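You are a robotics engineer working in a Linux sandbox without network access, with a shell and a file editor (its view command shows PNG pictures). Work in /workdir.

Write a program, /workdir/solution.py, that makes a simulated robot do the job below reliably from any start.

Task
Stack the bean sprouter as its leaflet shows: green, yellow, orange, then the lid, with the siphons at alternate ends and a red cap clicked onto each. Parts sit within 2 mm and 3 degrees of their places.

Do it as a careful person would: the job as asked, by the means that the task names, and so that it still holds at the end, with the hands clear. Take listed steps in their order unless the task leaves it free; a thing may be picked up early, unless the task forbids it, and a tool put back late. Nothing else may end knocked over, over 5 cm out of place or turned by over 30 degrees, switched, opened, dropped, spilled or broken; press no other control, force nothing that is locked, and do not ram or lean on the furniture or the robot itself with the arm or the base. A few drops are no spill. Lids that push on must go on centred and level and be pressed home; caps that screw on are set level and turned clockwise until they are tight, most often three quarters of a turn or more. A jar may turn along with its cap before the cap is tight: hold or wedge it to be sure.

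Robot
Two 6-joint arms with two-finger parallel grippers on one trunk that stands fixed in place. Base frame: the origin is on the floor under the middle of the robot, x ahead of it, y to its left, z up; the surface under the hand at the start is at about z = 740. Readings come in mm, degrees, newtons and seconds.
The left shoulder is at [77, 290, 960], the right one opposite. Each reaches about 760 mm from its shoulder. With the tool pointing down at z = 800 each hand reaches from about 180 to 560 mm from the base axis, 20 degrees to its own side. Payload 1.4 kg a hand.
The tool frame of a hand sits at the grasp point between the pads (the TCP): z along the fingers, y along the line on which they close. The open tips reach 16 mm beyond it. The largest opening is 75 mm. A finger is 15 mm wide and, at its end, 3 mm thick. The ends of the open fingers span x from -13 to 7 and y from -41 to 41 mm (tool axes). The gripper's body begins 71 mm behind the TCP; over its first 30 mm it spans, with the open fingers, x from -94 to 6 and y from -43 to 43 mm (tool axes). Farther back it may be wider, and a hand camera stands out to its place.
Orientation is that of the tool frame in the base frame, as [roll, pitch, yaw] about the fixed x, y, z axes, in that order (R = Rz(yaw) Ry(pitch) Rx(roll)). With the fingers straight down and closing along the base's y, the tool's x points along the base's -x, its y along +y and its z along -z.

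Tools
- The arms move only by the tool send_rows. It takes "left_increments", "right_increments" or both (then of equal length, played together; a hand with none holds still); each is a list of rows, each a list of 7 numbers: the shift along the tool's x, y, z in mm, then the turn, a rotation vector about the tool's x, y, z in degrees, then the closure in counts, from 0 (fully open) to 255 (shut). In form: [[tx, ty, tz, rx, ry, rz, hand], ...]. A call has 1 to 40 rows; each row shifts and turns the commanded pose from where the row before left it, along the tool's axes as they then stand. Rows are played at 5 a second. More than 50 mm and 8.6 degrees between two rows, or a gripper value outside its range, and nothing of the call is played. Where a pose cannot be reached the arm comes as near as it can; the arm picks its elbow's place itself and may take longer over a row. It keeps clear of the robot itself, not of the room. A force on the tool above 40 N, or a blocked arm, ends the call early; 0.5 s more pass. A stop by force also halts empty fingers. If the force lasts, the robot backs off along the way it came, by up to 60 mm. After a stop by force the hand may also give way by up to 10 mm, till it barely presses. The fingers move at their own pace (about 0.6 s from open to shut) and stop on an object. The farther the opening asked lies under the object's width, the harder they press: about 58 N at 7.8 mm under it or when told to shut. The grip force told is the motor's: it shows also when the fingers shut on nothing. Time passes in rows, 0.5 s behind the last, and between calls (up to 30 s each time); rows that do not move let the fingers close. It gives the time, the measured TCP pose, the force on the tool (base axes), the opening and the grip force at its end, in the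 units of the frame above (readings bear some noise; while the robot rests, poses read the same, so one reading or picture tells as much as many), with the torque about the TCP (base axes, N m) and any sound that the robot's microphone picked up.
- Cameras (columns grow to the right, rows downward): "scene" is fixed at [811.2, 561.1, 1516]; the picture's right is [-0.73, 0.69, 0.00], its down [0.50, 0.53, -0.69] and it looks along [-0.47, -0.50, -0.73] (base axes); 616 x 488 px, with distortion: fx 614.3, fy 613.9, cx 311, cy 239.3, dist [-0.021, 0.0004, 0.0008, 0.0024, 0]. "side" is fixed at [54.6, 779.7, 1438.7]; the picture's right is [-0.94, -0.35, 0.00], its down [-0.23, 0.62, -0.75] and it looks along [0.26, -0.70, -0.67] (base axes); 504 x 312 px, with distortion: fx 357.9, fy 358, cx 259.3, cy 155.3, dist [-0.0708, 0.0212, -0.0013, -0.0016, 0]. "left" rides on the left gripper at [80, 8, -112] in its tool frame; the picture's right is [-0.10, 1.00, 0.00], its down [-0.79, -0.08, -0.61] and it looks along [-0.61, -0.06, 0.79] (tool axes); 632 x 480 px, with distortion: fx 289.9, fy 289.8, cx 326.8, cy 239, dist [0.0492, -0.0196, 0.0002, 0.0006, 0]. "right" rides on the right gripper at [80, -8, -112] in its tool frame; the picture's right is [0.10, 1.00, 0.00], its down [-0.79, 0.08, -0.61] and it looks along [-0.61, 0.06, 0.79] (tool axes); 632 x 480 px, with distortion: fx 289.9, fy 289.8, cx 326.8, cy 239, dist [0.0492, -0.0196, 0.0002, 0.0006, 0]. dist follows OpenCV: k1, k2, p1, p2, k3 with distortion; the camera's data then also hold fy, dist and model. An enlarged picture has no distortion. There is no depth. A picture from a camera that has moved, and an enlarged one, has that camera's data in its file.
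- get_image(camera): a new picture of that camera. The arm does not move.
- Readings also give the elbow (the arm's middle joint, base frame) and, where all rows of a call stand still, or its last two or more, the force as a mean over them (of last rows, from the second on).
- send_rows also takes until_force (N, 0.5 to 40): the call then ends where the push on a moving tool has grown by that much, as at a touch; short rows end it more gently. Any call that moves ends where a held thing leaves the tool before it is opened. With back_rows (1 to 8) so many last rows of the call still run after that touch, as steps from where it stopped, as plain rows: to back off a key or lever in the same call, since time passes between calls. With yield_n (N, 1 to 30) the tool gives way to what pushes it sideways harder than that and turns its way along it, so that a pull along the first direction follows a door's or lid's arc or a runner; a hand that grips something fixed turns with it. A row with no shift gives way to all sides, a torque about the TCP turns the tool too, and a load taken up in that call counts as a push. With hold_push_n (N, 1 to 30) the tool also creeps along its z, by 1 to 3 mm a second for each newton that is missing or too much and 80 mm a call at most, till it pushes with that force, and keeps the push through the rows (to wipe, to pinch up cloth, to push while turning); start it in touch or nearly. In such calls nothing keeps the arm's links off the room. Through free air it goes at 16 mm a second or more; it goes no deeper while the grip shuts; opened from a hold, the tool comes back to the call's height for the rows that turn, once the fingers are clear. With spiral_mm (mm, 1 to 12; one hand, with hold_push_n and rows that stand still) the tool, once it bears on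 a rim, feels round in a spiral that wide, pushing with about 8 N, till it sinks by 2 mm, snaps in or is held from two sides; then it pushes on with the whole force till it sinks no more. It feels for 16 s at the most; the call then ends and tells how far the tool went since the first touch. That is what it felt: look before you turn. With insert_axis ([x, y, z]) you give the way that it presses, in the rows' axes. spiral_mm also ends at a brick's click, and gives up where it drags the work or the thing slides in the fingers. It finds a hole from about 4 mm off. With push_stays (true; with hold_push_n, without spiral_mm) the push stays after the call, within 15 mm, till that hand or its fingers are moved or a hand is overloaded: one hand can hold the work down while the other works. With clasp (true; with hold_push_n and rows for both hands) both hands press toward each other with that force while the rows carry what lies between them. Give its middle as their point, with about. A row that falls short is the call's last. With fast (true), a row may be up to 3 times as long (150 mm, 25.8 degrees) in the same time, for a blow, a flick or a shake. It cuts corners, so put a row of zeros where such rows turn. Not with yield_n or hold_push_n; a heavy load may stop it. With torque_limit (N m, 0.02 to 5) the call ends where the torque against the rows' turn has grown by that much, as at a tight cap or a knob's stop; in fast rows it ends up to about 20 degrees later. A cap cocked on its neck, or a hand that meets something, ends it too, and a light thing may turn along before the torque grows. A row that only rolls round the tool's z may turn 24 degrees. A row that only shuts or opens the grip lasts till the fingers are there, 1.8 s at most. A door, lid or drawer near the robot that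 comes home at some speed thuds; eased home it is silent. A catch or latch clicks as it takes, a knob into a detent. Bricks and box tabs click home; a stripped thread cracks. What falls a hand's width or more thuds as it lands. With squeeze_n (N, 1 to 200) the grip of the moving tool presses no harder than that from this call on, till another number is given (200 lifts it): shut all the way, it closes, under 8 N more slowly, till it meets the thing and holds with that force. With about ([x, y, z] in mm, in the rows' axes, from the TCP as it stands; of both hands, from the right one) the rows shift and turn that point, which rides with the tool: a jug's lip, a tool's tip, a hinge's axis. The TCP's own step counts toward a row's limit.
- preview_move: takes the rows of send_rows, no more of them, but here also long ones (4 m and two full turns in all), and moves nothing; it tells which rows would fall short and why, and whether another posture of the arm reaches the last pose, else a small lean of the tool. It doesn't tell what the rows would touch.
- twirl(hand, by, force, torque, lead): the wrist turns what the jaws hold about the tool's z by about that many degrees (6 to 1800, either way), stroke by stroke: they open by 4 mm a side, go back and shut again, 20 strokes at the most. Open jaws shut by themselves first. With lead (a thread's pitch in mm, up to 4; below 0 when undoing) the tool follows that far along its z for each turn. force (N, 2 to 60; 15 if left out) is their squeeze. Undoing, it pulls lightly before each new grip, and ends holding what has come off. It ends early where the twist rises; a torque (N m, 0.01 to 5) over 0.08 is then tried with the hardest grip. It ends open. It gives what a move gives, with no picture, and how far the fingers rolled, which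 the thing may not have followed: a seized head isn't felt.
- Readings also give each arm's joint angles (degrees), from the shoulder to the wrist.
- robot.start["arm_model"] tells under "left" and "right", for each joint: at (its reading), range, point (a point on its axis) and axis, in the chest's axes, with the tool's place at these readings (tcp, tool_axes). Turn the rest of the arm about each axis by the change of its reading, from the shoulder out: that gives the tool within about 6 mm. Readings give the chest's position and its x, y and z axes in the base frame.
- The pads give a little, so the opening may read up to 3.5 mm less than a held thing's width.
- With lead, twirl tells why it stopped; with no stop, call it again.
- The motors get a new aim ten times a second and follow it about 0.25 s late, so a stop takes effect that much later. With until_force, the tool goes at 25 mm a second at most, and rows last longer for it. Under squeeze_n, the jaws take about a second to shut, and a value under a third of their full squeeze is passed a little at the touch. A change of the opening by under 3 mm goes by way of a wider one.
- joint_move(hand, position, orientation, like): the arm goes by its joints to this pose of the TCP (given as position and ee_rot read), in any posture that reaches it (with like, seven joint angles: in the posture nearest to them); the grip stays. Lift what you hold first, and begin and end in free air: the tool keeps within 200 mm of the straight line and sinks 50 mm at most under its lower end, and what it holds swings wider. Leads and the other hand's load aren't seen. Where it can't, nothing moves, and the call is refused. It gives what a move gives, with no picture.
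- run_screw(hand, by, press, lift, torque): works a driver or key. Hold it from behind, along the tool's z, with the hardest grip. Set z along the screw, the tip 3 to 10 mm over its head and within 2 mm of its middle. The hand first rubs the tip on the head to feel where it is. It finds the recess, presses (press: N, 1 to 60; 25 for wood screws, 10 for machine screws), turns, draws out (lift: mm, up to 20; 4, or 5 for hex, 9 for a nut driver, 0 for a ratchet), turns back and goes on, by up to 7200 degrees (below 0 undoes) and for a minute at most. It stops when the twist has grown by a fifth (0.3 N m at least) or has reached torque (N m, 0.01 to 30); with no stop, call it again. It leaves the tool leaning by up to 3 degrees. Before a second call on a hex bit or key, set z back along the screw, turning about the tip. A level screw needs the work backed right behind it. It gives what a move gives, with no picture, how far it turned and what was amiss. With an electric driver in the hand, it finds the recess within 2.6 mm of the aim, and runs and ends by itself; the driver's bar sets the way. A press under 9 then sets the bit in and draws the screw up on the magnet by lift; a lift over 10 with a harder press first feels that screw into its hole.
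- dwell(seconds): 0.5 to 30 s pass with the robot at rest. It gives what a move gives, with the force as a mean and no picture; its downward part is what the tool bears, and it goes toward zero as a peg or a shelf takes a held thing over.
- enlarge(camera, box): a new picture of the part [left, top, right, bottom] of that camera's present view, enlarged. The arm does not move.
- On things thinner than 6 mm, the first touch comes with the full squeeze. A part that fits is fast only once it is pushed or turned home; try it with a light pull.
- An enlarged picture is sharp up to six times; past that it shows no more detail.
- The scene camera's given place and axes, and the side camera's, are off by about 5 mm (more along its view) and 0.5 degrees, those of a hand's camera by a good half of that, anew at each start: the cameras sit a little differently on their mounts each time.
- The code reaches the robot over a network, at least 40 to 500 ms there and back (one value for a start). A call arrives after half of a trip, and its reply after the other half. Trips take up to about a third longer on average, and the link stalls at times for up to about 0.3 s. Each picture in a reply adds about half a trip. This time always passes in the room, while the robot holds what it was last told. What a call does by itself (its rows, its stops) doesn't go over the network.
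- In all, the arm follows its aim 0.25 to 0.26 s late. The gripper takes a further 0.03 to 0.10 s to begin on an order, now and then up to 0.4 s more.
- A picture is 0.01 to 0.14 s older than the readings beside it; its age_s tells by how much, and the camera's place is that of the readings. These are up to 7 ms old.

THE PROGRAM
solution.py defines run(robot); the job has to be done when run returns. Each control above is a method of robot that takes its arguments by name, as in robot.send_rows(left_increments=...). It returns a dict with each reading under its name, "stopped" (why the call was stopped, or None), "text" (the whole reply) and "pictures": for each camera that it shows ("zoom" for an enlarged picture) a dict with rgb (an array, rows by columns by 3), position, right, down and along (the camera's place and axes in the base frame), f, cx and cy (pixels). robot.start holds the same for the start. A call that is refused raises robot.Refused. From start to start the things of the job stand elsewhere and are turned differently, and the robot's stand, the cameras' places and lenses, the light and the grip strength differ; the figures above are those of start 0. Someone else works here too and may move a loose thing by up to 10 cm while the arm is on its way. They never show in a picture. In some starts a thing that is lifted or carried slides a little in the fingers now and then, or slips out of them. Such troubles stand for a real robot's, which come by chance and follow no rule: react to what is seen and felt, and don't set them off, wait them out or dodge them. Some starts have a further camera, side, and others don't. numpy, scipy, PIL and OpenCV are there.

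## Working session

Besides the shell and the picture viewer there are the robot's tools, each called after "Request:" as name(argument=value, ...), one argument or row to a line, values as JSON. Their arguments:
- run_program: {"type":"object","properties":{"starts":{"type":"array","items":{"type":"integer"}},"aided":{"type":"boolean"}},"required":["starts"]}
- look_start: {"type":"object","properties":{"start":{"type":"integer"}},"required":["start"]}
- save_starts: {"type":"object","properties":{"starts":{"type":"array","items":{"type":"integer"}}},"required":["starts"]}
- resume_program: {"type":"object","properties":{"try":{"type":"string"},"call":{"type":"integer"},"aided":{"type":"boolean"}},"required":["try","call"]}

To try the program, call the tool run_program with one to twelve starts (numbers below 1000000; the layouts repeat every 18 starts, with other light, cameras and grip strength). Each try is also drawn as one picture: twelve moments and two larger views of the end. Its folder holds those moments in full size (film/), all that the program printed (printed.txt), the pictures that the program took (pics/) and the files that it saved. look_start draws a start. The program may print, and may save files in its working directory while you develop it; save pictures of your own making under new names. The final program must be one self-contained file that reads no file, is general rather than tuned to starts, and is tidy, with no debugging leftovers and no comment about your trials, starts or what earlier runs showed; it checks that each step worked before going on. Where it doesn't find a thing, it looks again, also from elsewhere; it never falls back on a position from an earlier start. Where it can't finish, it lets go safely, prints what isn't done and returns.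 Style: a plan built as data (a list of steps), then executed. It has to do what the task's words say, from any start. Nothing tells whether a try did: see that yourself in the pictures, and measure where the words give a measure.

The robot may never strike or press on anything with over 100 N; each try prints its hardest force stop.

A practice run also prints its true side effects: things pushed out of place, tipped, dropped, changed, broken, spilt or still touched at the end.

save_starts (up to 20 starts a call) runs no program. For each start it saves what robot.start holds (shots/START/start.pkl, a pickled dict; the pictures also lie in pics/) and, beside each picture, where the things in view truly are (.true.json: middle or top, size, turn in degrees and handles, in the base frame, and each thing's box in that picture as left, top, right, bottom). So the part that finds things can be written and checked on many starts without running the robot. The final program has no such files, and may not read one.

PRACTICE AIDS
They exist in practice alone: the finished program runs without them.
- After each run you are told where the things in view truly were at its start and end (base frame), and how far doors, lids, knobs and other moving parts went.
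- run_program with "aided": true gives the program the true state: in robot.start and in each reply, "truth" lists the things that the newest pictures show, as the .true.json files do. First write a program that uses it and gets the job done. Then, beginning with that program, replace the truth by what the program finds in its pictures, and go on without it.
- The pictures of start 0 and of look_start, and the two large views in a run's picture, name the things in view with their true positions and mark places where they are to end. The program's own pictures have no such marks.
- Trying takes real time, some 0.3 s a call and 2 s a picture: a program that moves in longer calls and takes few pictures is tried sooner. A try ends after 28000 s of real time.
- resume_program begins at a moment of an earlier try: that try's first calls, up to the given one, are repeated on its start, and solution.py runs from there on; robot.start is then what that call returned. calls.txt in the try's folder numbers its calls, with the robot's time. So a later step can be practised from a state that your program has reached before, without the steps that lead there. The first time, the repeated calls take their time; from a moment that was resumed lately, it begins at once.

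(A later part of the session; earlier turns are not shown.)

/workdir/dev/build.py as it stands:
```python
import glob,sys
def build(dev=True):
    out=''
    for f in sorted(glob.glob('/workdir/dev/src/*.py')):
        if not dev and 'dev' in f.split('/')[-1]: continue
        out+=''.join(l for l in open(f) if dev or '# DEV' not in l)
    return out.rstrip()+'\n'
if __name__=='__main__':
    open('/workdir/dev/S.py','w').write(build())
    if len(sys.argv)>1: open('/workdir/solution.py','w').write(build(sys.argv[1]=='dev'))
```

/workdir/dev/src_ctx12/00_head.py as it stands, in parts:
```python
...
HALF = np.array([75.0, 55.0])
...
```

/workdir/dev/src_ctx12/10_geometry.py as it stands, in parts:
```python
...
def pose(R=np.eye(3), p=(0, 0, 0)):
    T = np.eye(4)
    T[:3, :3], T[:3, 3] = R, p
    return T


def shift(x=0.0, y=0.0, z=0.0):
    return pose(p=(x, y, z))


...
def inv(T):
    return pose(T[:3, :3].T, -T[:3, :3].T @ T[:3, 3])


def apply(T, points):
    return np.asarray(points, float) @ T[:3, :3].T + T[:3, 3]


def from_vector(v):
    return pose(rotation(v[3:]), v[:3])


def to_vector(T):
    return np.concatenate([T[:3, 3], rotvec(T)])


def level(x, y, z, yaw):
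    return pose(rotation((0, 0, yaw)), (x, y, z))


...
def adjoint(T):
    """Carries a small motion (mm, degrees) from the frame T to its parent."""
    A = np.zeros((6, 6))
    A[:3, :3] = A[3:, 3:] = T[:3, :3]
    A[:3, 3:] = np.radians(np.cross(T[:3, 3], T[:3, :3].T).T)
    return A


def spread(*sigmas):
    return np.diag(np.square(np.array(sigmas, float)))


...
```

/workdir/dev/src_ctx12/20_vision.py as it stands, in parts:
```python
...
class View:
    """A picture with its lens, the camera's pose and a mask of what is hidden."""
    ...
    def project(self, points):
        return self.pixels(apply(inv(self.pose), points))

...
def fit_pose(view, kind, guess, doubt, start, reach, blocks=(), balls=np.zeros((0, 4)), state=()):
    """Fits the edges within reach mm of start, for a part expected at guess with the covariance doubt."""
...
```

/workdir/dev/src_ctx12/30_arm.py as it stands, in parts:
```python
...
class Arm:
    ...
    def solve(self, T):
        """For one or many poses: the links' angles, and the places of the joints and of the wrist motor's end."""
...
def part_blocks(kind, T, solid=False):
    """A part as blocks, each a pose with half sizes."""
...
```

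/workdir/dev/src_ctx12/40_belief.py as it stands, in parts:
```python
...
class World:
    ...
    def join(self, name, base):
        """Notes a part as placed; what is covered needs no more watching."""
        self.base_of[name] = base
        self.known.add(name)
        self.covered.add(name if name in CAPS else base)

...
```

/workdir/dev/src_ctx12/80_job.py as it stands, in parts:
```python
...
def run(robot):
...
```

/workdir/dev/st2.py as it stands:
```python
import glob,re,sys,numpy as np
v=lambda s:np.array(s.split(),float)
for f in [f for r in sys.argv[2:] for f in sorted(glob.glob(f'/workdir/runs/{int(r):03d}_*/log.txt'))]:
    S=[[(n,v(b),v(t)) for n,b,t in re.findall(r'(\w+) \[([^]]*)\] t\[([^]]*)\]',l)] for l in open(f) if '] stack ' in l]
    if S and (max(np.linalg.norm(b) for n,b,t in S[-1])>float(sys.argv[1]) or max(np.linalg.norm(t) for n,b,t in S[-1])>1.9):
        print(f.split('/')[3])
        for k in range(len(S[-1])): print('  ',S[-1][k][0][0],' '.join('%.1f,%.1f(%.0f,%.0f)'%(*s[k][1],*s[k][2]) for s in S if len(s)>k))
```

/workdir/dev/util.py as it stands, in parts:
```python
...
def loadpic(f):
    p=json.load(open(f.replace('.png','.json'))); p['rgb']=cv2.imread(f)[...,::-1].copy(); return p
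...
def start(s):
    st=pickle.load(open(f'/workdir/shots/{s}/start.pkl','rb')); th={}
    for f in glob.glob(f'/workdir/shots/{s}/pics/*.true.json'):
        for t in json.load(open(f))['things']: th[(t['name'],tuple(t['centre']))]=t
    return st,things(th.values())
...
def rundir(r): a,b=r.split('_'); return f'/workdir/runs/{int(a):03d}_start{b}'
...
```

```bash
cd /workdir/dev && cat > ms.py <<'EOF'
# offline: offsets of the tiers from the dish's axis, from the last pictures of a try
from util import *
from scipy.optimize import minimize
TIERS=[('dish',0),('green',38),('yellow',74),('orange',110),('lid',146)]
def coarse(v,D):
    hsv=cv2.cvtColor((v.rgb/255).astype(np.float32),cv2.COLOR_RGB2HSV); h,s=hsv[...,0],hsv[...,1]
    g=((h>75)&(h<170)&(s>0.3)).astype(np.float32)
    if g.mean()<0.004: return None
    eye=apply(inv(D),v.pose[:3,3]); P=[]
    for a in (0,1):
        if abs(eye[a])>HALF[a]:
            for t in np.linspace(-1,1,30):
                for z in np.linspace(46,82,8):
                    p=np.zeros(3); p[a]=np.sign(eye[a])*HALF[a]; p[1-a]=t*HALF[1-a]; p[2]=z
                    P.append((*p,HALF[1-a]*abs(eye[a]-p[a])/norm(eye-p)**3))
    P=np.array(P); T0=v.pose.copy(); gs=cv2.resize(g,None,fx=.5,fy=.5,interpolation=cv2.INTER_AREA)
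    quads=[[np.insert([t*HALF[1-a],z],a,np.sign(eye[a])*HALF[a]) for t,z in ((-1,46),(1,46),(1,82),(-1,82))] for a in (0,1) if abs(eye[a])>HALF[a]]
    C=D@shift(z=64)
    def cost(x):
        v.pose=C@from_vector(x)@inv(C)@T0; m=np.zeros(gs.shape,np.uint8)
        for q in quads: cv2.fillConvexPoly(m,(v.project(apply(D,q))*8).astype(np.int32),255,cv2.LINE_AA,4)
        m=m/255; return -(m*gs).sum()/(np.maximum(m*0.5,gs).sum())+2e-4*((x/(8,8,8,2,2,2))**2).sum()
    best=min((np.array([*p,0,0,0.]) for p in itertools.product(range(-30,31,10),repeat=3)),key=cost)
    cost(minimize(cost,best,method='Powell',options=dict(xtol=.05,ftol=1e-4)).x); return v
def measure(run):
    D=start(int(run.split('_')[1])%18)[1]['dish']
    V=[coarse(View(loadpic(f)),D) for f in sorted(glob.glob(rundir(run)+'/pics/*.png'),key=lambda f:int(f.split('/')[-1].split('_')[0]))[-4:]]; V=[v for v in V if v]
    T=[D@shift(z=z) for _,z in TIERS]
    for it in range(5):
        n=12+6*len(V); A=np.diag([1/4.,1/4.,1.]*4+[1e-3]*6*len(V)); b=np.zeros(n); used=0
        for k in range(1,5): b[3*k-3:3*k]=-A.diagonal()[:3]*to_vector(inv(D)@T[k])[[0,1,5]]
        for i,v in enumerate(V):
            for k,(name,z) in enumerate(TIERS):
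                blocks=[x for j,(m,_) in enumerate(TIERS) if j!=k for x in part_blocks(m,T[j],True)]
                s=3 if it==0 else 1
                f=fit_pose(v,name,T[k],spread(s,s,s*.3,s*.2,s*.2,s*.6),T[k],3*s,blocks,np.zeros((0,4)),(k>0,k<4))
                if f.support<0.45 or f.seen<0.14: continue
                used+=1; J=np.zeros((6,n)); J[:,12+6*i:18+6*i]=adjoint(inv(T[k])@D)
                if k: J[[0,1,5],range(3*k-3,3*k)]=1
                d=to_vector(inv(T[k])@f.pose); pr=np.linalg.inv(spread(s,s,s*.3,s*.2,s*.2,s*.6))
                A+=J.T@f.information@J; b+=J.T@(f.information+pr)@d
        x=np.linalg.solve(A,b)
        for k in range(1,5): T[k]=T[k]@level(*x[3*k-3:3*k-1],0,x[3*k-1])
        for i,v in enumerate(V): v.pose=D@inv(from_vector(x[12+6*i:18+6*i]))@inv(D)@v.pose
    sd=np.sqrt(np.diag(np.linalg.inv(A)))[[9,10]].max(); o=[(t-D)[:2,3] for t in T[1:]]
    return f'{run} views {len(V)} fits {used} '+' '.join('%.1f,%.1f'%tuple(p) for p in o)+f'  max {max(map(norm,o)):.1f} sd {sd:.2f}'
if __name__=='__main__':
    for r in sys.argv[1:]: print(measure(r))
EOF
OMP_NUM_THREADS=1 python3 ms.py 59_{187..195} 51_164
```

```text
59_187 views 4 fits 15 0.8,-1.1 1.0,-1.1 1.8,-0.8 2.6,-1.2  max 2.8 sd 0.47
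59_188 views 4 fits 14 0.6,-0.5 0.3,-0.7 -0.2,-0.6 0.4,0.1  max 0.8 sd 0.48
59_189 views 3 fits 11 0.1,0.4 -0.0,0.6 0.2,1.1 -0.3,1.2  max 1.2 sd 0.46
59_190 views 2 fits 9 0.0,-0.8 0.4,-0.2 0.1,0.1 0.5,0.5  max 0.8 sd 0.68
59_191 views 4 fits 18 0.6,0.1 0.5,0.6 1.0,0.5 1.2,0.5  max 1.3 sd 0.41
59_192 views 4 fits 17 0.5,0.1 0.8,0.1 0.4,0.3 -0.1,0.1  max 0.8 sd 0.43
59_193 views 2 fits 10 0.9,-1.9 0.6,-1.6 1.0,-1.6 1.2,-0.6  max 2.1 sd 0.50
59_194 views 3 fits 15 -0.6,0.2 -0.7,0.6 -0.0,-0.0 -0.5,0.3  max 0.9 sd 0.39
59_195 views 3 fits 15 0.5,-0.3 0.7,-0.9 0.0,-1.4 0.3,-1.2  max 1.4 sd 0.39
51_164 views 4 fits 16 0.3,-0.3 1.0,-0.5 0.6,-0.4 1.0,0.4  max 1.1 sd 0.58
```

```bash
cd /workdir/dev && python3 build.py dev
```

```text
(no output)
```

Request:
run_program(
  starts=[187,195],
  aided=true,
)

```text
start 187: the program ran to its end; ended at 458 s after 478 calls; force stops 0; side effects: none; picture: runs/060_start187/film.png
truly, at the start (base frame, mm): sprouter drip dish middle [504.0, -66.0, 763.0], turned -14.0 degrees; green seed tray middle [375.0, 230.0, 762.0], turned -95.0 degrees; yellow seed tray middle [580.0, -237.0, 762.0], turned -9.0 degrees; orange seed tray middle [535.0, 211.0, 762.0], turned -88.0 degrees; sprouter lid middle [353.0, -317.0, 756.0], turned 91.0 degrees; siphon cap middle [336.0, 70.0, 750.0], turned -157.0 degrees; siphon cap middle [340.0, 24.0, 750.0], turned -123.0 degrees; siphon cap middle [358.0, -150.0, 750.0], turned 54.0 degrees; cone disc middle [364.0, -475.0, 771.0], turned -90.0 degrees; cone disc middle [454.0, -475.0, 771.0], turned -90.0 degrees; cone disc middle [364.0, -570.0, 771.0], turned -90.0 degrees; red sealing ring middle [554.0, -470.0, 761.0], turned -90.0 degrees; cone disc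 middle [454.0, -570.0, 771.0], turned -90.0 degrees
truly, at the end (base frame, mm): sprouter drip dish middle [504.0, -66.0, 763.0], turned -14.0 degrees; green seed tray middle [505.0, -65.0, 800.0], turned 165.0 degrees; yellow seed tray middle [505.0, -65.0, 836.0], turned -15.0 degrees; orange seed tray middle [504.0, -66.0, 872.0], turned 166.0 degrees; sprouter lid middle [504.0, -66.0, 902.0], turned 166.0 degrees; siphon cap middle [464.0, -55.0, 873.0], turned -140.0 degrees; siphon cap middle [546.0, -76.0, 837.0], turned -122.0 degrees; siphon cap middle [464.0, -55.0, 801.0], turned -108.0 degrees; sprouter leaflet middle [777.0, 44.0, 873.0], turned -89.0 degrees
green on dish: 0.4 mm and 0.1 degrees off
cap on green: clicked
yellow onto green: the right hand fell short
yellow on green: 0.4 mm and 0.2 degrees off
cap on yellow: clicked
orange on yellow: 0.5 mm and 0.1 degrees off
cap on orange: clicked
lid on orange: 0.7 mm and 0.1 degrees off
The sprouter is stacked.

start 195: the program ran to its end; ended at 416 s after 465 calls; force stops 0; side effects: none; picture: runs/060_start195/film.png
truly, at the start (base frame, mm): sprouter drip dish middle [452.0, 57.0, 763.0], turned 1.0 degrees; green seed tray middle [307.0, 257.0, 762.0], turned -97.0 degrees; yellow seed tray middle [512.0, -161.0, 762.0], turned -120.0 degrees; orange seed tray middle [472.0, 301.0, 762.0], turned 108.0 degrees; sprouter lid middle [314.0, -252.0, 756.0], turned 81.0 degrees; siphon cap middle [307.0, 27.0, 750.0], turned -160.0 degrees; siphon cap middle [289.0, 87.0, 750.0], turned -161.0 degrees; siphon cap middle [333.0, -43.0, 750.0], turned -3.0 degrees; cone disc middle [354.0, -425.0, 771.0], turned -90.0 degrees; cone disc middle [264.0, -425.0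, 771.0], turned -90.0 degrees; red sealing ring middle [454.0, -420.0, 761.0], turned -90.0 degrees; cone disc middle [354.0, -520.0, 771.0], turned -90.0 degrees; drying board middle [364.0, -520.0, 760.0], turned -90.0 degrees; drum hood middle [454.0, -520.0, 777.0], turned -90.0 degrees; sprouter leaflet middle [716.0, 71.0, 873.0], turned -91.0 degrees; white parting disc middle [354.0, -615.0, 781.0], turned -90.0 degrees
truly, at the end (base frame, mm): sprouter drip dish middle [452.0, 57.0, 763.0], turned 1.0 degrees; green seed tray middle [452.0, 57.0, 800.0], turned 2.0 degrees; yellow seed tray middle [452.0, 57.0, 836.0], turned -179.0 degrees; orange seed tray middle [452.0, 57.0, 872.0], turned 1.0 degrees; sprouter lid middle [452.0, 57.0, 902.0], turned 2.0 degrees; siphon cap middle [410.0, 56.0, 837.0], turned 6.0 degrees; siphon cap middle [494.0, 58.0, 873.0], turned -129.0 degrees; siphon cap middle [494.0, 58.0, 801.0], turned -76.0 degrees; sprouter leaflet middle [716.0, 71.0, 873.0], turned -91.0 degrees
green on dish: 0.5 mm and 0.3 degrees off
cap on green: clicked
yellow on green: 0.5 mm and 0.3 degrees off
cap on yellow: clicked
orange on yellow: 0.2 mm and 0.0 degrees off
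cap on orange: clicked
lid on orange: 0.6 mm and 0.3 degrees off
The sprouter is stacked.
```

```bash
cd /workdir && python3 dev/st2.py 0 60; cd dev; for s in 187 195; do ./lg 60_$s | awk '/MOVE/{c=($3=="cap")} !c' | grep -E "MOVE| miss |enter|sits" | grep -v grasp | sed -E 's/ base .*//; s/ true.*//' | cut -c1-70 | tr '\n' ';'; echo; done
```

```text
060_start187
   g 0.2,0.3(0,1) 0.3,0.5(0,1) 0.2,0.5(0,1) 0.4,0.3(1,1) 0.5,0.2(1,1) 0.3,0.2(1,1) 0.4,0.4(1,1)
   y 0.6,0.6(1,1) 1.1,0.2(1,1) 0.6,0.1(1,0) 0.4,0.0(1,1) 0.7,0.3(1,1)
   o 0.5,-0.4(1,0) 0.5,-0.5(1,0) 0.5,-0.1(0,0)
   l -0.1,0.2(0,0)
060_start195
   g -0.4,-0.2(-1,0) -0.1,-0.1(0,0) -0.1,0.0(0,0) -0.1,-0.2(0,0) -0.3,0.0(0,0) -0.0,-0.1(0,0) -0.1,-0.4(0,0)
   y 0.4,-0.0(0,0) 0.4,-0.3(0,0) 0.3,-0.0(0,0) 0.6,-0.2(0,0) 0.3,-0.8(0,0)
   o 0.2,-0.2(0,0) 0.9,-0.1(0,0) 0.3,-0.8(0,0)
   l 0.8,-0.4(0,0)
48 miss [0.9 1.8 12.4 0 0 -0.1] relerr [-0.4 -0.5 -0.6];53 miss [-0.1 0.1 11.7 0.1 0.1 -0.2] relerr [0 -0.1 -0.3];58 enter [0.1 -0.5 1 0 0 -0.3] relerr [0 -0.5 0];64 sits green [0.5 0.2 0.4] [-0.1 0.5];68 sits green [0.4 0 0.1] [0.1 0.3];178 miss [-0.1 0.4 11.1 0.1 -0.1 0.1] relerr [-0.3 0 0.1];183 enter [0.4 0.4 0.2 0 0 0.2] relerr [-0.7 0 0.2];189 sits yellow [0.4 0 0.2] [0.4 0.1];193 sits yellow [0.4 0 0.2] [0.4 0];288 miss [0.9 0.7 11.5 0.1 -0.1 -0.1] relerr [-0.8 0.4 -0.5];293 miss [0.1 0.5 10.3 0.2 0.1 -0.1] relerr [0 0.5 0.3];298 enter [-0.3 0.3 2.9 0.1 0.2 -0.2] relerr [-0.6 -0.5 -0.1];304 sits orange [0.8 0.7 0.4] [0 -0.8];308 sits orange [0.5 0 0.1] [-0.2 -0.6];408 miss [1.1 -1.7 11.9 0.5 0.3 0.4] relerr [0.1 -0.7 -0.1];415 miss [-0.5 -0.8 12.7 -0.2 0.3 0.2] relerr [0.3 -0.1 -0.3];420 miss [0.2 -0.2 12.3 -0.1 0 0.1] relerr [0.6 -0.6 0.3];425 enter [-1 -0.1 2.6 0.2 0.3 -0.2] relerr [0.6 0.2 -0.4];432 miss [1.8 0 11.9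 0 -0.2 0.1] relerr [1 -0.3 -0.1];439 miss [0.9 0.1 13.1 -0.2 0.1 0] relerr [0.8 -0.7 0.1];444 enter [-1.1 0.4 2.9 0.2 0.3 -0.1] relerr [1.6 -0.3 -0.1];456 miss [2 -0.4 11.7 -0.2 -0.4 0] relerr [-0.1 0 -0.3];461 miss [0.5 -0.3 12.3 0 -0.1 0] relerr [0.3 -0.4 0.3];466 enter [0.2 0 0.5 0 0.2 -0.2] relerr [-0.7 0.3 -0.5];472 sits lid [0.2 0.5 0.6] [0.1 0.1];476 sits lid [0.7 0 0.1] [-0.7 0.3];
52 miss [-0.3 -0.5 11.4 0.8 -0.1 0.5] relerr [-0.3 0.2 0.4];57 enter [-0.5 -0.2 1.4 1 -0.1 0.6] relerr [0.4 -0.6 0.4];63 sits green [0.9 0.5 0.7] [-0.5 -0.4];67 sits green [0.5 0 0.3] [-0.5 -0.2];168 miss [-0.2 0.4 9.6 0.5 0.1 -0.3] relerr [0.1 -0.1 0.6];173 enter [-0.3 0.3 3.8 0.4 0.2 -0.2] relerr [0.2 -0.1 -0.2];178 enter [-0.3 0.3 1.4 0.4 0.3 -0.2] relerr [0.2 -0.1 0.4];184 sits yellow [0.4 0.1 0.3] [0.3 0.1];188 sits yellow [0.5 0 0.3] [0.4 0];306 miss [-0.9 -1.2 10.9 0 0.1 -0.4] relerr [-0.4 0.9 -0.1];311 miss [-0.1 0.5 12.3 0 0 -0.1] relerr [-0.7 0.7 0.3];316 enter [0.1 0.6 1.8 -0.1 -0.1 -0.1] relerr [-0.5 0.8 0.7];322 sits orange [0.4 0.3 0.8] [-0.4 -0.5];326 sits orange [0.2 0 0] [-0.2 -0.1];442 miss [-0.1 1.8 11.1 0 -0.1 0] relerr [-0.9 -0.2 1.1];448 miss [0.1 0.7 10.6 -0.3 -0.2 0.2] relerr [-0.7 0.8 0.6];453 enter [0.7 0.1 0.2 -1 -0.1 -0.2] relerr [0 0.6 -0.8];459 sits lid [0.4 0.4 1] [0.1 0.3];463 sits lid [0.6 0.3 0.3] [0.4 0.6];
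```

```bash
cd /workdir/dev && cat > mc.py <<'EOF'
import numpy as np
from numpy.linalg import norm
r=np.random.default_rng(0); N=lambda s:r.normal(size=2)*s; H=lambda s:N(s*(2.5 if r.random()<.12 else .8))
def trial(a1,t1,g1,a2,t2,k):
    P=[np.zeros(2)]; est=[np.zeros(2)]; n=[0,0]
    def push(top,s):
        d=H(s)
        for i in range(1,top+1):
            w=(1,.55,.3,.2)[top-i]; P[i]=P[i]+d*w+N(s*.25)
    def foot(i): return est[i-1]*(1-k/max(norm(est[i-1]),1)**.5)
    def ok(i,p,a,t): return max(norm(p),norm(p-est[i-1]))<a or norm(p-foot(i))<t
    def place(i):
        bias=N(.25)
        for c in range(14):
            n[0]+=1; push(i-1,.13); rel=foot(i)-est[i-1]+N(.42); P[i]=P[i-1]+rel-bias
            if ok(i,est[i-1]+rel+N(.15),a1,t1+g1*c): break
        P[i]=P[i]+H(.25)
    def check(i):
        t=t2
        while True:
            e=np.zeros(2)
            for j in range(1,i+1): e=e*.8+N(.23); est[j]=P[j]+e
            if ok(i,est[i],a2,t): return
            t+=.25; n[1]+=1; push(i-1,.4); place(i)
    for i in range(1,5):
        P.append(0); est.append(0); place(i); check(i)
        if i<4: push(i,.42); check(i)
    return max(map(norm,P)),*n
for p in [(1,.55,.15,1.25,.8,.7),(.8,.45,.13,1.25,.8,.7),(.8,.45,.13,1.1,.65,.7),(1,.55,.15,1.1,.65,.7),(.7,.4,.1,1.,.6,.7),(.8,.45,.13,1.1,.65,.85),(.6,.35,.1,.9,.5,.85)]:
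    R=np.array([trial(*p) for _ in range(20000)]); print(p,'P>2 %.2f%% P>1.5 %.1f%% entries %.1f repicks %.2f'%(100*(R[:,0]>2).mean(),100*(R[:,0]>1.5).mean(),*R[:,1:].mean(0)))
EOF
python3 mc.py
```

```text
(1, 0.55, 0.15, 1.25, 0.8, 0.7) P>2 11.08% P>1.5 28.1% entries 7.9 repicks 2.00
(0.8, 0.45, 0.13, 1.25, 0.8, 0.7) P>2 11.14% P>1.5 27.8% entries 9.5 repicks 1.84
(0.8, 0.45, 0.13, 1.1, 0.65, 0.7) P>2 14.72% P>1.5 32.0% entries 11.1 repicks 2.87
(1, 0.55, 0.15, 1.1, 0.65, 0.7) P>2 14.64% P>1.5 32.8% entries 9.3 repicks 3.11
(0.7, 0.4, 0.1, 1.0, 0.6, 0.7) P>2 16.96% P>1.5 35.7% entries 14.2 repicks 3.56
(0.8, 0.45, 0.13, 1.1, 0.65, 0.85) P>2 15.04% P>1.5 32.7% entries 11.2 repicks 3.04
(0.6, 0.35, 0.1, 0.9, 0.5, 0.85) P>2 22.91% P>1.5 43.6% entries 19.3 repicks 4.93
```

```bash
cd /workdir && cp dev/final_059.py solution.py && python3 -m py_compile solution.py && wc -l solution.py && grep -n "DEV\|open(" solution.py | head
```

```text
2113 solution.py
886:    def reopen(self, tray):
2052:        self.assemble(Step(step.base, self.world.reopen(step.base)))
2071:                    world.reopen(name)
```

Request:
run_program(
  starts=[196,197,198,199,200,201,202,203,204],
)

```text
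start 196: the program ran to its end; ended at 764 s after 631 calls; force stops 0; side effects: none; picture: runs/061_start196/film.png
truly, at the start (base frame, mm): sprouter drip dish middle [385.0, 158.0, 763.0], turned -2.0 degrees; green seed tray middle [251.0, 314.0, 762.0], turned -87.0 degrees; yellow seed tray middle [459.0, -17.0, 762.0], turned 99.0 degrees; orange seed tray middle [507.0, 369.0, 762.0], turned 91.0 degrees; sprouter lid middle [258.0, -40.0, 756.0], turned -86.0 degrees; siphon cap middle [276.0, 99.0, 750.0], turned -22.0 degrees; siphon cap middle [207.0, 120.0, 750.0], turned -8.0 degrees; siphon cap middle [282.0, 180.0, 750.0], turned -170.0 degrees; cone disc middle [264.0, -325.0, 771.0], turned -90.0 degrees; cone disc middle [354.0, -325.0, 771.0], turned -90.0 degrees; red sealing ring middle [454.0, -320.0, 761.0], turned -90.0 degrees; sprouter leaflet middle [659.0, 38.0, 873.0], turned -93.0 degrees; cone disc middle [264.0, -420.0, 771.0], turned -90.0 degrees; cone disc middle [354.0, -420.0, 771.0], turned -90.0 degrees; drying board middle [364.0, -420.0, 760.0], turned -90.0 degrees; drum hood middle [454.0, -420.0, 777.0], turned -90.0 degrees
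truly, at the end (base frame, mm): sprouter drip dish middle [385.0, 158.0, 763.0], turned -2.0 degrees; green seed tray middle [384.0, 158.0, 800.0], turned -2.0 degrees; yellow seed tray middle [385.0, 158.0, 836.0], turned 178.0 degrees; orange seed tray middle [385.0, 157.0, 872.0], turned -2.0 degrees; sprouter lid middle [385.0, 157.0, 902.0], turned -2.0 degrees; siphon cap middle [426.0, 157.0, 801.0], turned -39.0 degrees; siphon cap middle [427.0, 156.0, 873.0], turned -54.0 degrees; siphon cap middle [343.0, 159.0, 837.0], turned -19.0 degrees; sprouter leaflet middle [659.0, 38.0, 873.0], turned -93.0 degrees; red sealing ring middle [454.0, -320.0, 761.0], turned -90.0 degrees; cone disc middle [354.0, -325.0, 771.0], turned -90.0 degrees; cone disc middle [264.0, -325.0, 771.0], turned -90.0 degrees
green on dish: 0.5 mm and 0.0 degrees off
cap on green: clicked
yellow on green: 0.6 mm and 0.0 degrees off
cap on yellow: clicked
orange onto yellow: orange not seen where expected
orange on yellow: 0.7 mm and 0.0 degrees off
cap on orange: clicked
lid on orange: 0.6 mm and 0.2 degrees off
The sprouter is stacked.

start 197: the program ran to its end; ended at 645 s after 503 calls; force stops 0; side effects: none; picture: runs/061_start197/film.png
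truly, at the start (base frame, mm): sprouter drip dish middle [384.0, -4.0, 763.0], turned -63.0 degrees; green seed tray middle [289.0, 234.0, 762.0], turned 14.0 degrees; yellow seed tray middle [479.0, -204.0, 762.0], turned -90.0 degrees; orange seed tray middle [465.0, 296.0, 762.0], turned -101.0 degrees; sprouter lid middle [319.0, -210.0, 756.0], turned 116.0 degrees; siphon cap middle [253.0, 107.0, 750.0], turned -93.0 degrees; siphon cap middle [195.0, 48.0, 750.0], turned 104.0 degrees; siphon cap middle [205.0, -5.0, 750.0], turned 34.0 degrees; cone disc middle [354.0, -425.0, 771.0], turned -90.0 degrees; cone disc middle [264.0, -425.0, 771.0], turned -90.0 degrees; red sealing ring middle [454.0, -420.0, 761.0], turned -90.0 degrees; cone disc middle [354.0, -520.0, 771.0], turned -90.0 degrees; cone disc middle [264.0, -520.0, 771.0], turned -90.0 degrees; drying board middle [364.0, -520.0, 760.0], turned -90.0 degrees; drum hood middle [454.0, -520.0, 777.0], turned -90.0 degrees; sprouter leaflet middle [678.0, 9.0, 873.0], turned -91.0 degrees
truly, at the end (base frame, mm): sprouter drip dish middle [384.0, -4.0, 763.0], turned -63.0 degrees; green seed tray middle [385.0, -3.0, 800.0], turned -63.0 degrees; yellow seed tray middle [384.0, -3.0, 836.0], turned 117.0 degrees; orange seed tray middle [385.0, -4.0, 872.0], turned -63.0 degrees; sprouter lid middle [385.0, -4.0, 902.0], turned 117.0 degrees; siphon cap middle [403.0, -41.0, 801.0], turned -126.0 degrees; siphon cap middle [404.0, -41.0, 873.0], turned 148.0 degrees; siphon cap middle [366.0, 34.0, 837.0], turned 16.0 degrees; cone disc middle [354.0, -425.0, 771.0], turned -90.0 degrees; cone disc middle [264.0, -425.0, 771.0], turned -90.0 degrees; red sealing ring middle [454.0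, -420.0, 761.0], turned -90.0 degrees; sprouter leaflet middle [678.0, 9.0, 873.0], turned -91.0 degrees; cone disc middle [354.0, -520.0, 771.0], turned -90.0 degrees; cone disc middle [264.0, -520.0, 771.0], turned -90.0 degrees; drum hood middle [454.0, -520.0, 777.0], turned -90.0 degrees; drying board middle [364.0, -520.0, 760.0], turned -90.0 degrees
green on dish: 0.5 mm and 0.1 degrees off
cap on green: clicked
yellow on green: 0.4 mm and 0.0 degrees off
cap on yellow: clicked
orange on yellow: 0.9 mm and 0.2 degrees off
cap onto orange: no clear way for the right hand
cap on orange: clicked
lid on orange: 0.5 mm and 0.1 degrees off
The sprouter is stacked.

start 198: the program ran to its end; ended at 490 s after 462 calls; force stops 0; side effects: none; picture: runs/061_start198/film.png
truly, at the start (base frame, mm): sprouter drip dish middle [411.0, 45.0, 763.0], turned 89.0 degrees; green seed tray middle [313.0, 353.0, 762.0], turned 70.0 degrees; yellow seed tray middle [489.0, -167.0, 762.0], turned 111.0 degrees; orange seed tray middle [542.0, 310.0, 762.0], turned -121.0 degrees; sprouter lid middle [301.0, -153.0, 756.0], turned 134.0 degrees; siphon cap middle [316.0, 200.0, 750.0], turned -49.0 degrees; siphon cap middle [267.0, 156.0, 750.0], turned 11.0 degrees; siphon cap middle [253.0, 107.0, 750.0], turned 77.0 degrees; cone disc middle [354.0, -375.0, 771.0], turned -90.0 degrees; cone disc middle [264.0, -375.0, 771.0], turned -90.0 degrees; red sealing ring middle [454.0, -370.0, 761.0], turned -90.0 degrees; cone disc middle [354.0, -470.0, 771.0], turned -90.0 degrees; cone disc middle [264.0, -470.0, 771.0], turned -90.0 degrees; drying board middle [364.0, -470.0, 760.0], turned -90.0 degrees; drum hood middle [454.0, -470.0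, 777.0], turned -90.0 degrees; sprouter leaflet middle [689.0, -31.0, 873.0], turned -91.0 degrees
truly, at the end (base frame, mm): sprouter drip dish middle [411.0, 45.0, 763.0], turned 89.0 degrees; green seed tray middle [411.0, 46.0, 800.0], turned -91.0 degrees; yellow seed tray middle [412.0, 46.0, 836.0], turned 89.0 degrees; orange seed tray middle [412.0, 45.0, 872.0], turned -91.0 degrees; sprouter lid middle [412.0, 45.0, 902.0], turned 89.0 degrees; siphon cap middle [411.0, 4.0, 801.0], turned 116.0 degrees; siphon cap middle [413.0, 88.0, 837.0], turned -34.0 degrees; siphon cap middle [412.0, 3.0, 873.0], turned -133.0 degrees; sprouter leaflet middle [689.0, -31.0, 873.0], turned -91.0 degrees; cone disc middle [354.0, -375.0, 771.0], turned -90.0 degrees; cone disc middle [264.0, -375.0, 771.0], turned -90.0 degrees; red sealing ring middle [454.0, -370.0, 761.0], turned -90.0 degrees
green on dish: 0.8 mm and 0.1 degrees off
cap on green: clicked
yellow on green: 0.7 mm and 0.2 degrees off
cap on yellow: clicked
orange on yellow: 0.2 mm and 0.2 degrees off
cap on orange: clicked
lid on orange: 0.5 mm and 0.2 degrees off
The sprouter is stacked.

start 199: the program ran to its end; ended at 523 s after 556 calls; force stops 0; side effects: none; picture: runs/061_start199/film.png
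truly, at the start (base frame, mm): sprouter drip dish middle [476.0, -39.0, 763.0], turned -167.0 degrees; green seed tray middle [293.0, 165.0, 762.0], turned -97.0 degrees; yellow seed tray middle [440.0, -337.0, 762.0], turned 178.0 degrees; orange seed tray middle [485.0, 204.0, 762.0], turned 108.0 degrees; sprouter lid middle [307.0, -167.0, 756.0], turned -95.0 degrees; siphon cap middle [235.0, 60.0, 750.0], turned -2.0 degrees; siphon cap middle [248.0, -13.0, 750.0], turned 37.0 degrees; siphon cap middle [323.0, 7.0, 750.0], turned -93.0 degrees; cone disc middle [354.0, -475.0, 771.0], turned -90.0 degrees; cone disc middle [264.0, -475.0, 771.0], turned -90.0 degrees; red sealing ring middle [454.0, -470.0, 761.0], turned -90.0 degrees; cone disc middle [354.0, -570.0, 771.0], turned -90.0 degrees; cone disc middle [264.0, -570.0, 771.0], turned -90.0 degrees; drum hood middle [454.0, -570.0, 777.0], turned -90.0 degrees; drying board middle [364.0, -570.0, 760.0], turned -90.0 degrees; sprouter leaflet middle [695.0, -36.0, 873.0], turned -96.0 degrees
truly, at the end (base frame, mm): sprouter drip dish middle [476.0, -39.0, 763.0], turned -167.0 degrees; green seed tray middle [476.0, -39.0, 800.0], turned 14.0 degrees; yellow seed tray middle [477.0, -39.0, 836.0], turned -166.0 degrees; orange seed tray middle [477.0, -39.0, 872.0], turned 13.0 degrees; sprouter lid middle [477.0, -39.0, 902.0], turned -167.0 degrees; siphon cap middle [518.0, -29.0, 873.0], turned -64.0 degrees; siphon cap middle [436.0, -49.0, 837.0], turned -86.0 degrees; siphon cap middle [517.0, -29.0, 801.0], turned -125.0 degrees; sprouter leaflet middle [695.0, -36.0, 873.0], turned -96.0 degrees
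green on dish: 0.5 mm and 0.1 degrees off
cap on green: clicked
yellow on green: 0.3 mm and 0.2 degrees off
cap on yellow: clicked
orange on yellow: 0.6 mm and 0.1 degrees off
cap on orange: clicked
lid on orange: 0.2 mm and 0.3 degrees off
The sprouter is stacked.

start 200: the program ran to its end; ended at 503 s after 579 calls; force stops 0; side effects: none; picture: runs/061_start200/film.png
truly, at the start (base frame, mm): sprouter drip dish middle [550.0, 112.0, 763.0], turned 176.0 degrees; green seed tray middle [401.0, 333.0, 762.0], turned 97.0 degrees; yellow seed tray middle [622.0, -164.0, 762.0], turned -5.0 degrees; orange seed tray middle [565.0, 273.0, 762.0], turned 82.0 degrees; sprouter lid middle [446.0, -177.0, 756.0], turned -91.0 degrees; siphon cap middle [434.0, 48.0, 750.0], turned 173.0 degrees; siphon cap middle [351.0, 177.0, 750.0], turned 21.0 degrees; siphon cap middle [462.0, -5.0, 750.0], turned -63.0 degrees; cone disc middle [364.0, -375.0, 771.0], turned -90.0 degrees; cone disc middle [454.0, -375.0, 771.0], turned -90.0 degrees; cone disc middle [364.0, -470.0, 771.0], turned -90.0 degrees; red sealing ring middle [554.0, -370.0, 761.0], turned -90.0 degrees; cone disc middle [454.0, -470.0, 771.0], turned -90.0 degrees; drying board middle [464.0, -470.0, 760.0], turned -90.0 degrees
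truly, at the end (base frame, mm): sprouter drip dish middle [550.0, 112.0, 763.0], turned 176.0 degrees; green seed tray middle [550.0, 112.0, 800.0], turned 176.0 degrees; yellow seed tray middle [551.0, 113.0, 836.0], turned -4.0 degrees; orange seed tray middle [551.0, 112.0, 872.0], turned 176.0 degrees; sprouter lid middle [551.0, 112.0, 902.0], turned -4.0 degrees; siphon cap middle [509.0, 115.0, 801.0], turned 19.0 degrees; siphon cap middle [509.0, 115.0, 873.0], turned 45.0 degrees; siphon cap middle [593.0, 109.0, 837.0], turned -98.0 degrees; sprouter leaflet middle [805.0, 164.0, 873.0], turned -78.0 degrees; cone disc middle [454.0, -375.0, 771.0], turned -90.0 degrees; cone disc middle [364.0, -375.0, 771.0], turned -90.0 degrees; red sealing ring middle [554.0, -370.0, 761.0], turned -90.0 degrees
green on dish: 0.4 mm and 0.1 degrees off
cap on green: clicked
yellow on green: 0.3 mm and 0.4 degrees off
cap on yellow: clicked
orange on yellow: 0.3 mm and 0.1 degrees off
cap on orange: clicked
lid on orange: 0.6 mm and 0.0 degrees off
The sprouter is stacked.

start 201: the program ran to its end; ended at 460 s after 472 calls; force stops 0; side effects: none; picture: runs/061_start201/film.png
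truly, at the start (base frame, mm): sprouter drip dish middle [431.0, 76.0, 763.0], turned 92.0 degrees; green seed tray middle [273.0, 393.0, 762.0], turned 43.0 degrees; yellow seed tray middle [443.0, -117.0, 762.0], turned 73.0 degrees; orange seed tray middle [520.0, 419.0, 762.0], turned -157.0 degrees; sprouter lid middle [296.0, -115.0, 756.0], turned -89.0 degrees; siphon cap middle [272.0, 204.0, 750.0], turned 0.0 degrees; siphon cap middle [241.0, 164.0, 750.0], turned -29.0 degrees; siphon cap middle [304.0, 18.0, 750.0], turned 106.0 degrees; cone disc middle [264.0, -325.0, 771.0], turned -90.0 degrees; cone disc middle [354.0, -325.0, 771.0], turned -90.0 degrees; sprouter leaflet middle [671.0, 80.0, 873.0], turned -85.0 degrees; red sealing ring middle [454.0, -320.0, 761.0], turned -90.0 degrees; cone disc middle [264.0, -420.0, 771.0], turned -90.0 degrees; cone disc middle [354.0, -420.0, 771.0], turned -90.0 degrees
truly, at the end (base frame, mm): sprouter drip dish middle [431.0, 76.0, 763.0], turned 92.0 degrees; green seed tray middle [431.0, 77.0, 800.0], turned -88.0 degrees; yellow seed tray middle [431.0, 76.0, 836.0], turned 92.0 degrees; orange seed tray middle [431.0, 76.0, 872.0], turned -88.0 degrees; sprouter lid middle [431.0, 76.0, 902.0], turned -89.0 degrees; siphon cap middle [430.0, 118.0, 837.0], turned -89.0 degrees; siphon cap middle [432.0, 34.0, 873.0], turned -13.0 degrees; siphon cap middle [433.0, 35.0, 801.0], turned -117.0 degrees; sprouter leaflet middle [671.0, 80.0, 873.0], turned -85.0 degrees; cone disc middle [354.0, -325.0, 771.0], turned -90.0 degrees; cone disc middle [264.0, -325.0, 771.0], turned -90.0 degrees; red sealing ring middle [454.0, -320.0, 761.0], turned -90.0 degrees
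green on dish: 0.4 mm and 0.1 degrees off
cap on green: clicked
yellow on green: 0.7 mm and 0.1 degrees off
cap on yellow: clicked
orange on yellow: 0.6 mm and 0.2 degrees off
cap on orange: clicked
lid on orange: 0.2 mm and 0.2 degrees off
The sprouter is stacked.

start 202: the program ran to its end; ended at 478 s after 469 calls; force stops 0; side effects: none; picture: runs/061_start202/film.png
truly, at the start (base frame, mm): sprouter drip dish middle [474.0, 78.0, 763.0], turned 58.0 degrees; green seed tray middle [337.0, 329.0, 762.0], turned -48.0 degrees; yellow seed tray middle [492.0, -115.0, 762.0], turned -93.0 degrees; orange seed tray middle [522.0, 328.0, 762.0], turned 93.0 degrees; sprouter lid middle [333.0, -172.0, 756.0], turned -109.0 degrees; siphon cap middle [263.0, 93.0, 750.0], turned 89.0 degrees; siphon cap middle [306.0, 41.0, 750.0], turned 48.0 degrees; siphon cap middle [310.0, 168.0, 750.0], turned 115.0 degrees; cone disc middle [314.0, -375.0, 771.0], turned -90.0 degrees; cone disc middle [404.0, -375.0, 771.0], turned -90.0 degrees; red sealing ring middle [504.0, -370.0, 761.0], turned -90.0 degrees; cone disc middle [314.0, -470.0, 771.0], turned -90.0 degrees; cone disc middle [404.0, -470.0, 771.0], turned -90.0 degrees; drying board middle [414.0, -470.0, 760.0], turned -90.0 degrees; sprouter leaflet middle [718.0, 130.0, 873.0], turned -96.0 degrees; drum hood middle [504.0, -470.0, 777.0], turned -90.0 degrees
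truly, at the end (base frame, mm): sprouter drip dish middle [474.0, 78.0, 763.0], turned 58.0 degrees; green seed tray middle [473.0, 78.0, 800.0], turned 58.0 degrees; yellow seed tray middle [474.0, 78.0, 836.0], turned -122.0 degrees; orange seed tray middle [474.0, 78.0, 872.0], turned 58.0 degrees; sprouter lid middle [474.0, 78.0, 902.0], turned -122.0 degrees; siphon cap middle [451.0, 43.0, 837.0], turned -154.0 degrees; siphon cap middle [496.0, 114.0, 801.0], turned 15.0 degrees; siphon cap middle [497.0, 113.0, 873.0], turned -102.0 degrees; sprouter leaflet middle [718.0, 130.0, 873.0], turned -96.0 degrees
green on dish: 0.5 mm and 0.0 degrees off
cap on green: clicked
yellow on green: 0.6 mm and 0.0 degrees off
cap onto yellow: cap 3 has left the fingers
cap on yellow: clicked
orange on yellow: 0.4 mm and 0.1 degrees off
cap on orange: clicked
lid on orange: 0.3 mm and 0.0 degrees off
The sprouter is stacked.

start 203: the program ran to its end; ended at 431 s after 454 calls; force stops 0; side effects: none; picture: runs/061_start203/film.png
truly, at the start (base frame, mm): sprouter drip dish middle [455.0, 160.0, 763.0], turned 113.0 degrees; green seed tray middle [262.0, 373.0, 762.0], turned -100.0 degrees; yellow seed tray middle [488.0, -62.0, 762.0], turned 106.0 degrees; orange seed tray middle [471.0, 413.0, 762.0], turned -140.0 degrees; sprouter lid middle [282.0, -13.0, 756.0], turned 70.0 degrees; siphon cap middle [348.0, 219.0, 750.0], turned 166.0 degrees; siphon cap middle [246.0, 223.0, 750.0], turned -88.0 degrees; siphon cap middle [282.0, 111.0, 750.0], turned 22.0 degrees; cone disc middle [264.0, -275.0, 771.0], turned -90.0 degrees; cone disc middle [354.0, -275.0, 771.0], turned -90.0 degrees; red sealing ring middle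 [454.0, -270.0, 761.0], turned -90.0 degrees; sprouter leaflet middle [683.0, 240.0, 873.0], turned -91.0 degrees; cone disc middle [264.0, -370.0, 771.0], turned -90.0 degrees; cone disc middle [354.0, -370.0, 771.0], turned -90.0 degrees; drying board middle [364.0, -370.0, 760.0], turned -90.0 degrees; drum hood middle [454.0, -370.0, 777.0], turned -90.0 degrees
truly, at the end (base frame, mm): sprouter drip dish middle [455.0, 160.0, 763.0], turned 113.0 degrees; green seed tray middle [455.0, 159.0, 800.0], turned -67.0 degrees; yellow seed tray middle [455.0, 159.0, 836.0], turned 113.0 degrees; orange seed tray middle [455.0, 160.0, 872.0], turned -67.0 degrees; sprouter lid middle [455.0, 160.0, 902.0], turned 114.0 degrees; siphon cap middle [472.0, 121.0, 801.0], turned 146.0 degrees; siphon cap middle [439.0, 198.0, 837.0], turned -124.0 degrees; siphon cap middle [472.0, 121.0, 873.0], turned 136.0 degrees; sprouter leaflet middle [683.0, 240.0, 873.0], turned -91.0 degrees; cone disc middle [354.0, -275.0, 771.0], turned -90.0 degrees; red sealing ring middle [454.0, -270.0, 761.0], turned -90.0 degrees; cone disc middle [264.0, -275.0, 771.0], turned -90.0 degrees; drum hood middle [454.0, -370.0, 777.0], turned -90.0 degrees; cone disc middle [354.0, -370.0, 771.0], turned -90.0 degrees
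green on dish: 0.2 mm and 0.1 degrees off
cap on green: clicked
yellow on green: 0.4 mm and 0.2 degrees off
cap on yellow: clicked
orange on yellow: 0.6 mm and 0.2 degrees off
cap on orange: clicked
lid on orange: 0.9 mm and 0.2 degrees off
The sprouter is stacked.

start 204: the program ran to its end; ended at 741 s after 1605 calls; force stops 0; side effects: none; picture: runs/061_start204/film.png
truly, at the start (base frame, mm): sprouter drip dish middle [533.0, 99.0, 763.0], turned -159.0 degrees; green seed tray middle [382.0, 299.0, 762.0], turned 79.0 degrees; yellow seed tray middle [572.0, -232.0, 762.0], turned 26.0 degrees; orange seed tray middle [608.0, 293.0, 762.0], turned -17.0 degrees; sprouter lid middle [383.0, -233.0, 756.0], turned 82.0 degrees; siphon cap middle [416.0, 16.0, 750.0], turned -111.0 degrees; siphon cap middle [459.0, -65.0, 750.0], turned 95.0 degrees; siphon cap middle [506.0, -59.0, 750.0], turned -46.0 degrees; cone disc middle [364.0, -425.0, 771.0], turned -90.0 degrees; cone disc middle [454.0, -425.0, 771.0], turned -90.0 degrees; red sealing ring middle [554.0, -420.0, 761.0], turned -90.0 degrees; cone disc middle [364.0, -520.0, 771.0], turned -90.0 degrees; cone disc middle [454.0, -520.0, 771.0], turned -90.0 degrees; drying board middle [464.0, -520.0, 760.0], turned -90.0 degrees; drum hood middle [554.0, -520.0, 777.0], turned -90.0 degrees
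truly, at the end (base frame, mm): sprouter drip dish middle [533.0, 99.0, 763.0], turned -159.0 degrees; green seed tray middle [534.0, 99.0, 800.0], turned 21.0 degrees; yellow seed tray middle [535.0, 99.0, 836.0], turned -159.0 degrees; orange seed tray middle [534.0, 99.0, 872.0], turned 21.0 degrees; sprouter lid middle [533.0, 99.0, 902.0], turned -159.0 degrees; siphon cap middle [573.0, 114.0, 801.0], turned -29.0 degrees; siphon cap middle [573.0, 114.0, 873.0], turned 100.0 degrees; siphon cap middle [495.0, 84.0, 837.0], turned -9.0 degrees; sprouter leaflet middle [775.0, -13.0, 873.0], turned -89.0 degrees; cone disc middle [454.0, -425.0, 771.0], turned -90.0 degrees; red sealing ring middle [554.0, -420.0, 761.0], turned -90.0 degrees; cone disc middle [364.0, -425.0, 771.0], turned -90.0 degrees
green on dish: 0.3 mm and 0.3 degrees off
cap on green: clicked
yellow on green: 0.5 mm and 0.1 degrees off
cap on yellow: clicked
orange on yellow: 0.4 mm and 0.2 degrees off
cap on orange: clicked
lid onto orange: lid has left the fingers
lid onto orange: lid has left the fingers
lid on orange: 0.6 mm and 0.1 degrees off
The sprouter is stacked.
```

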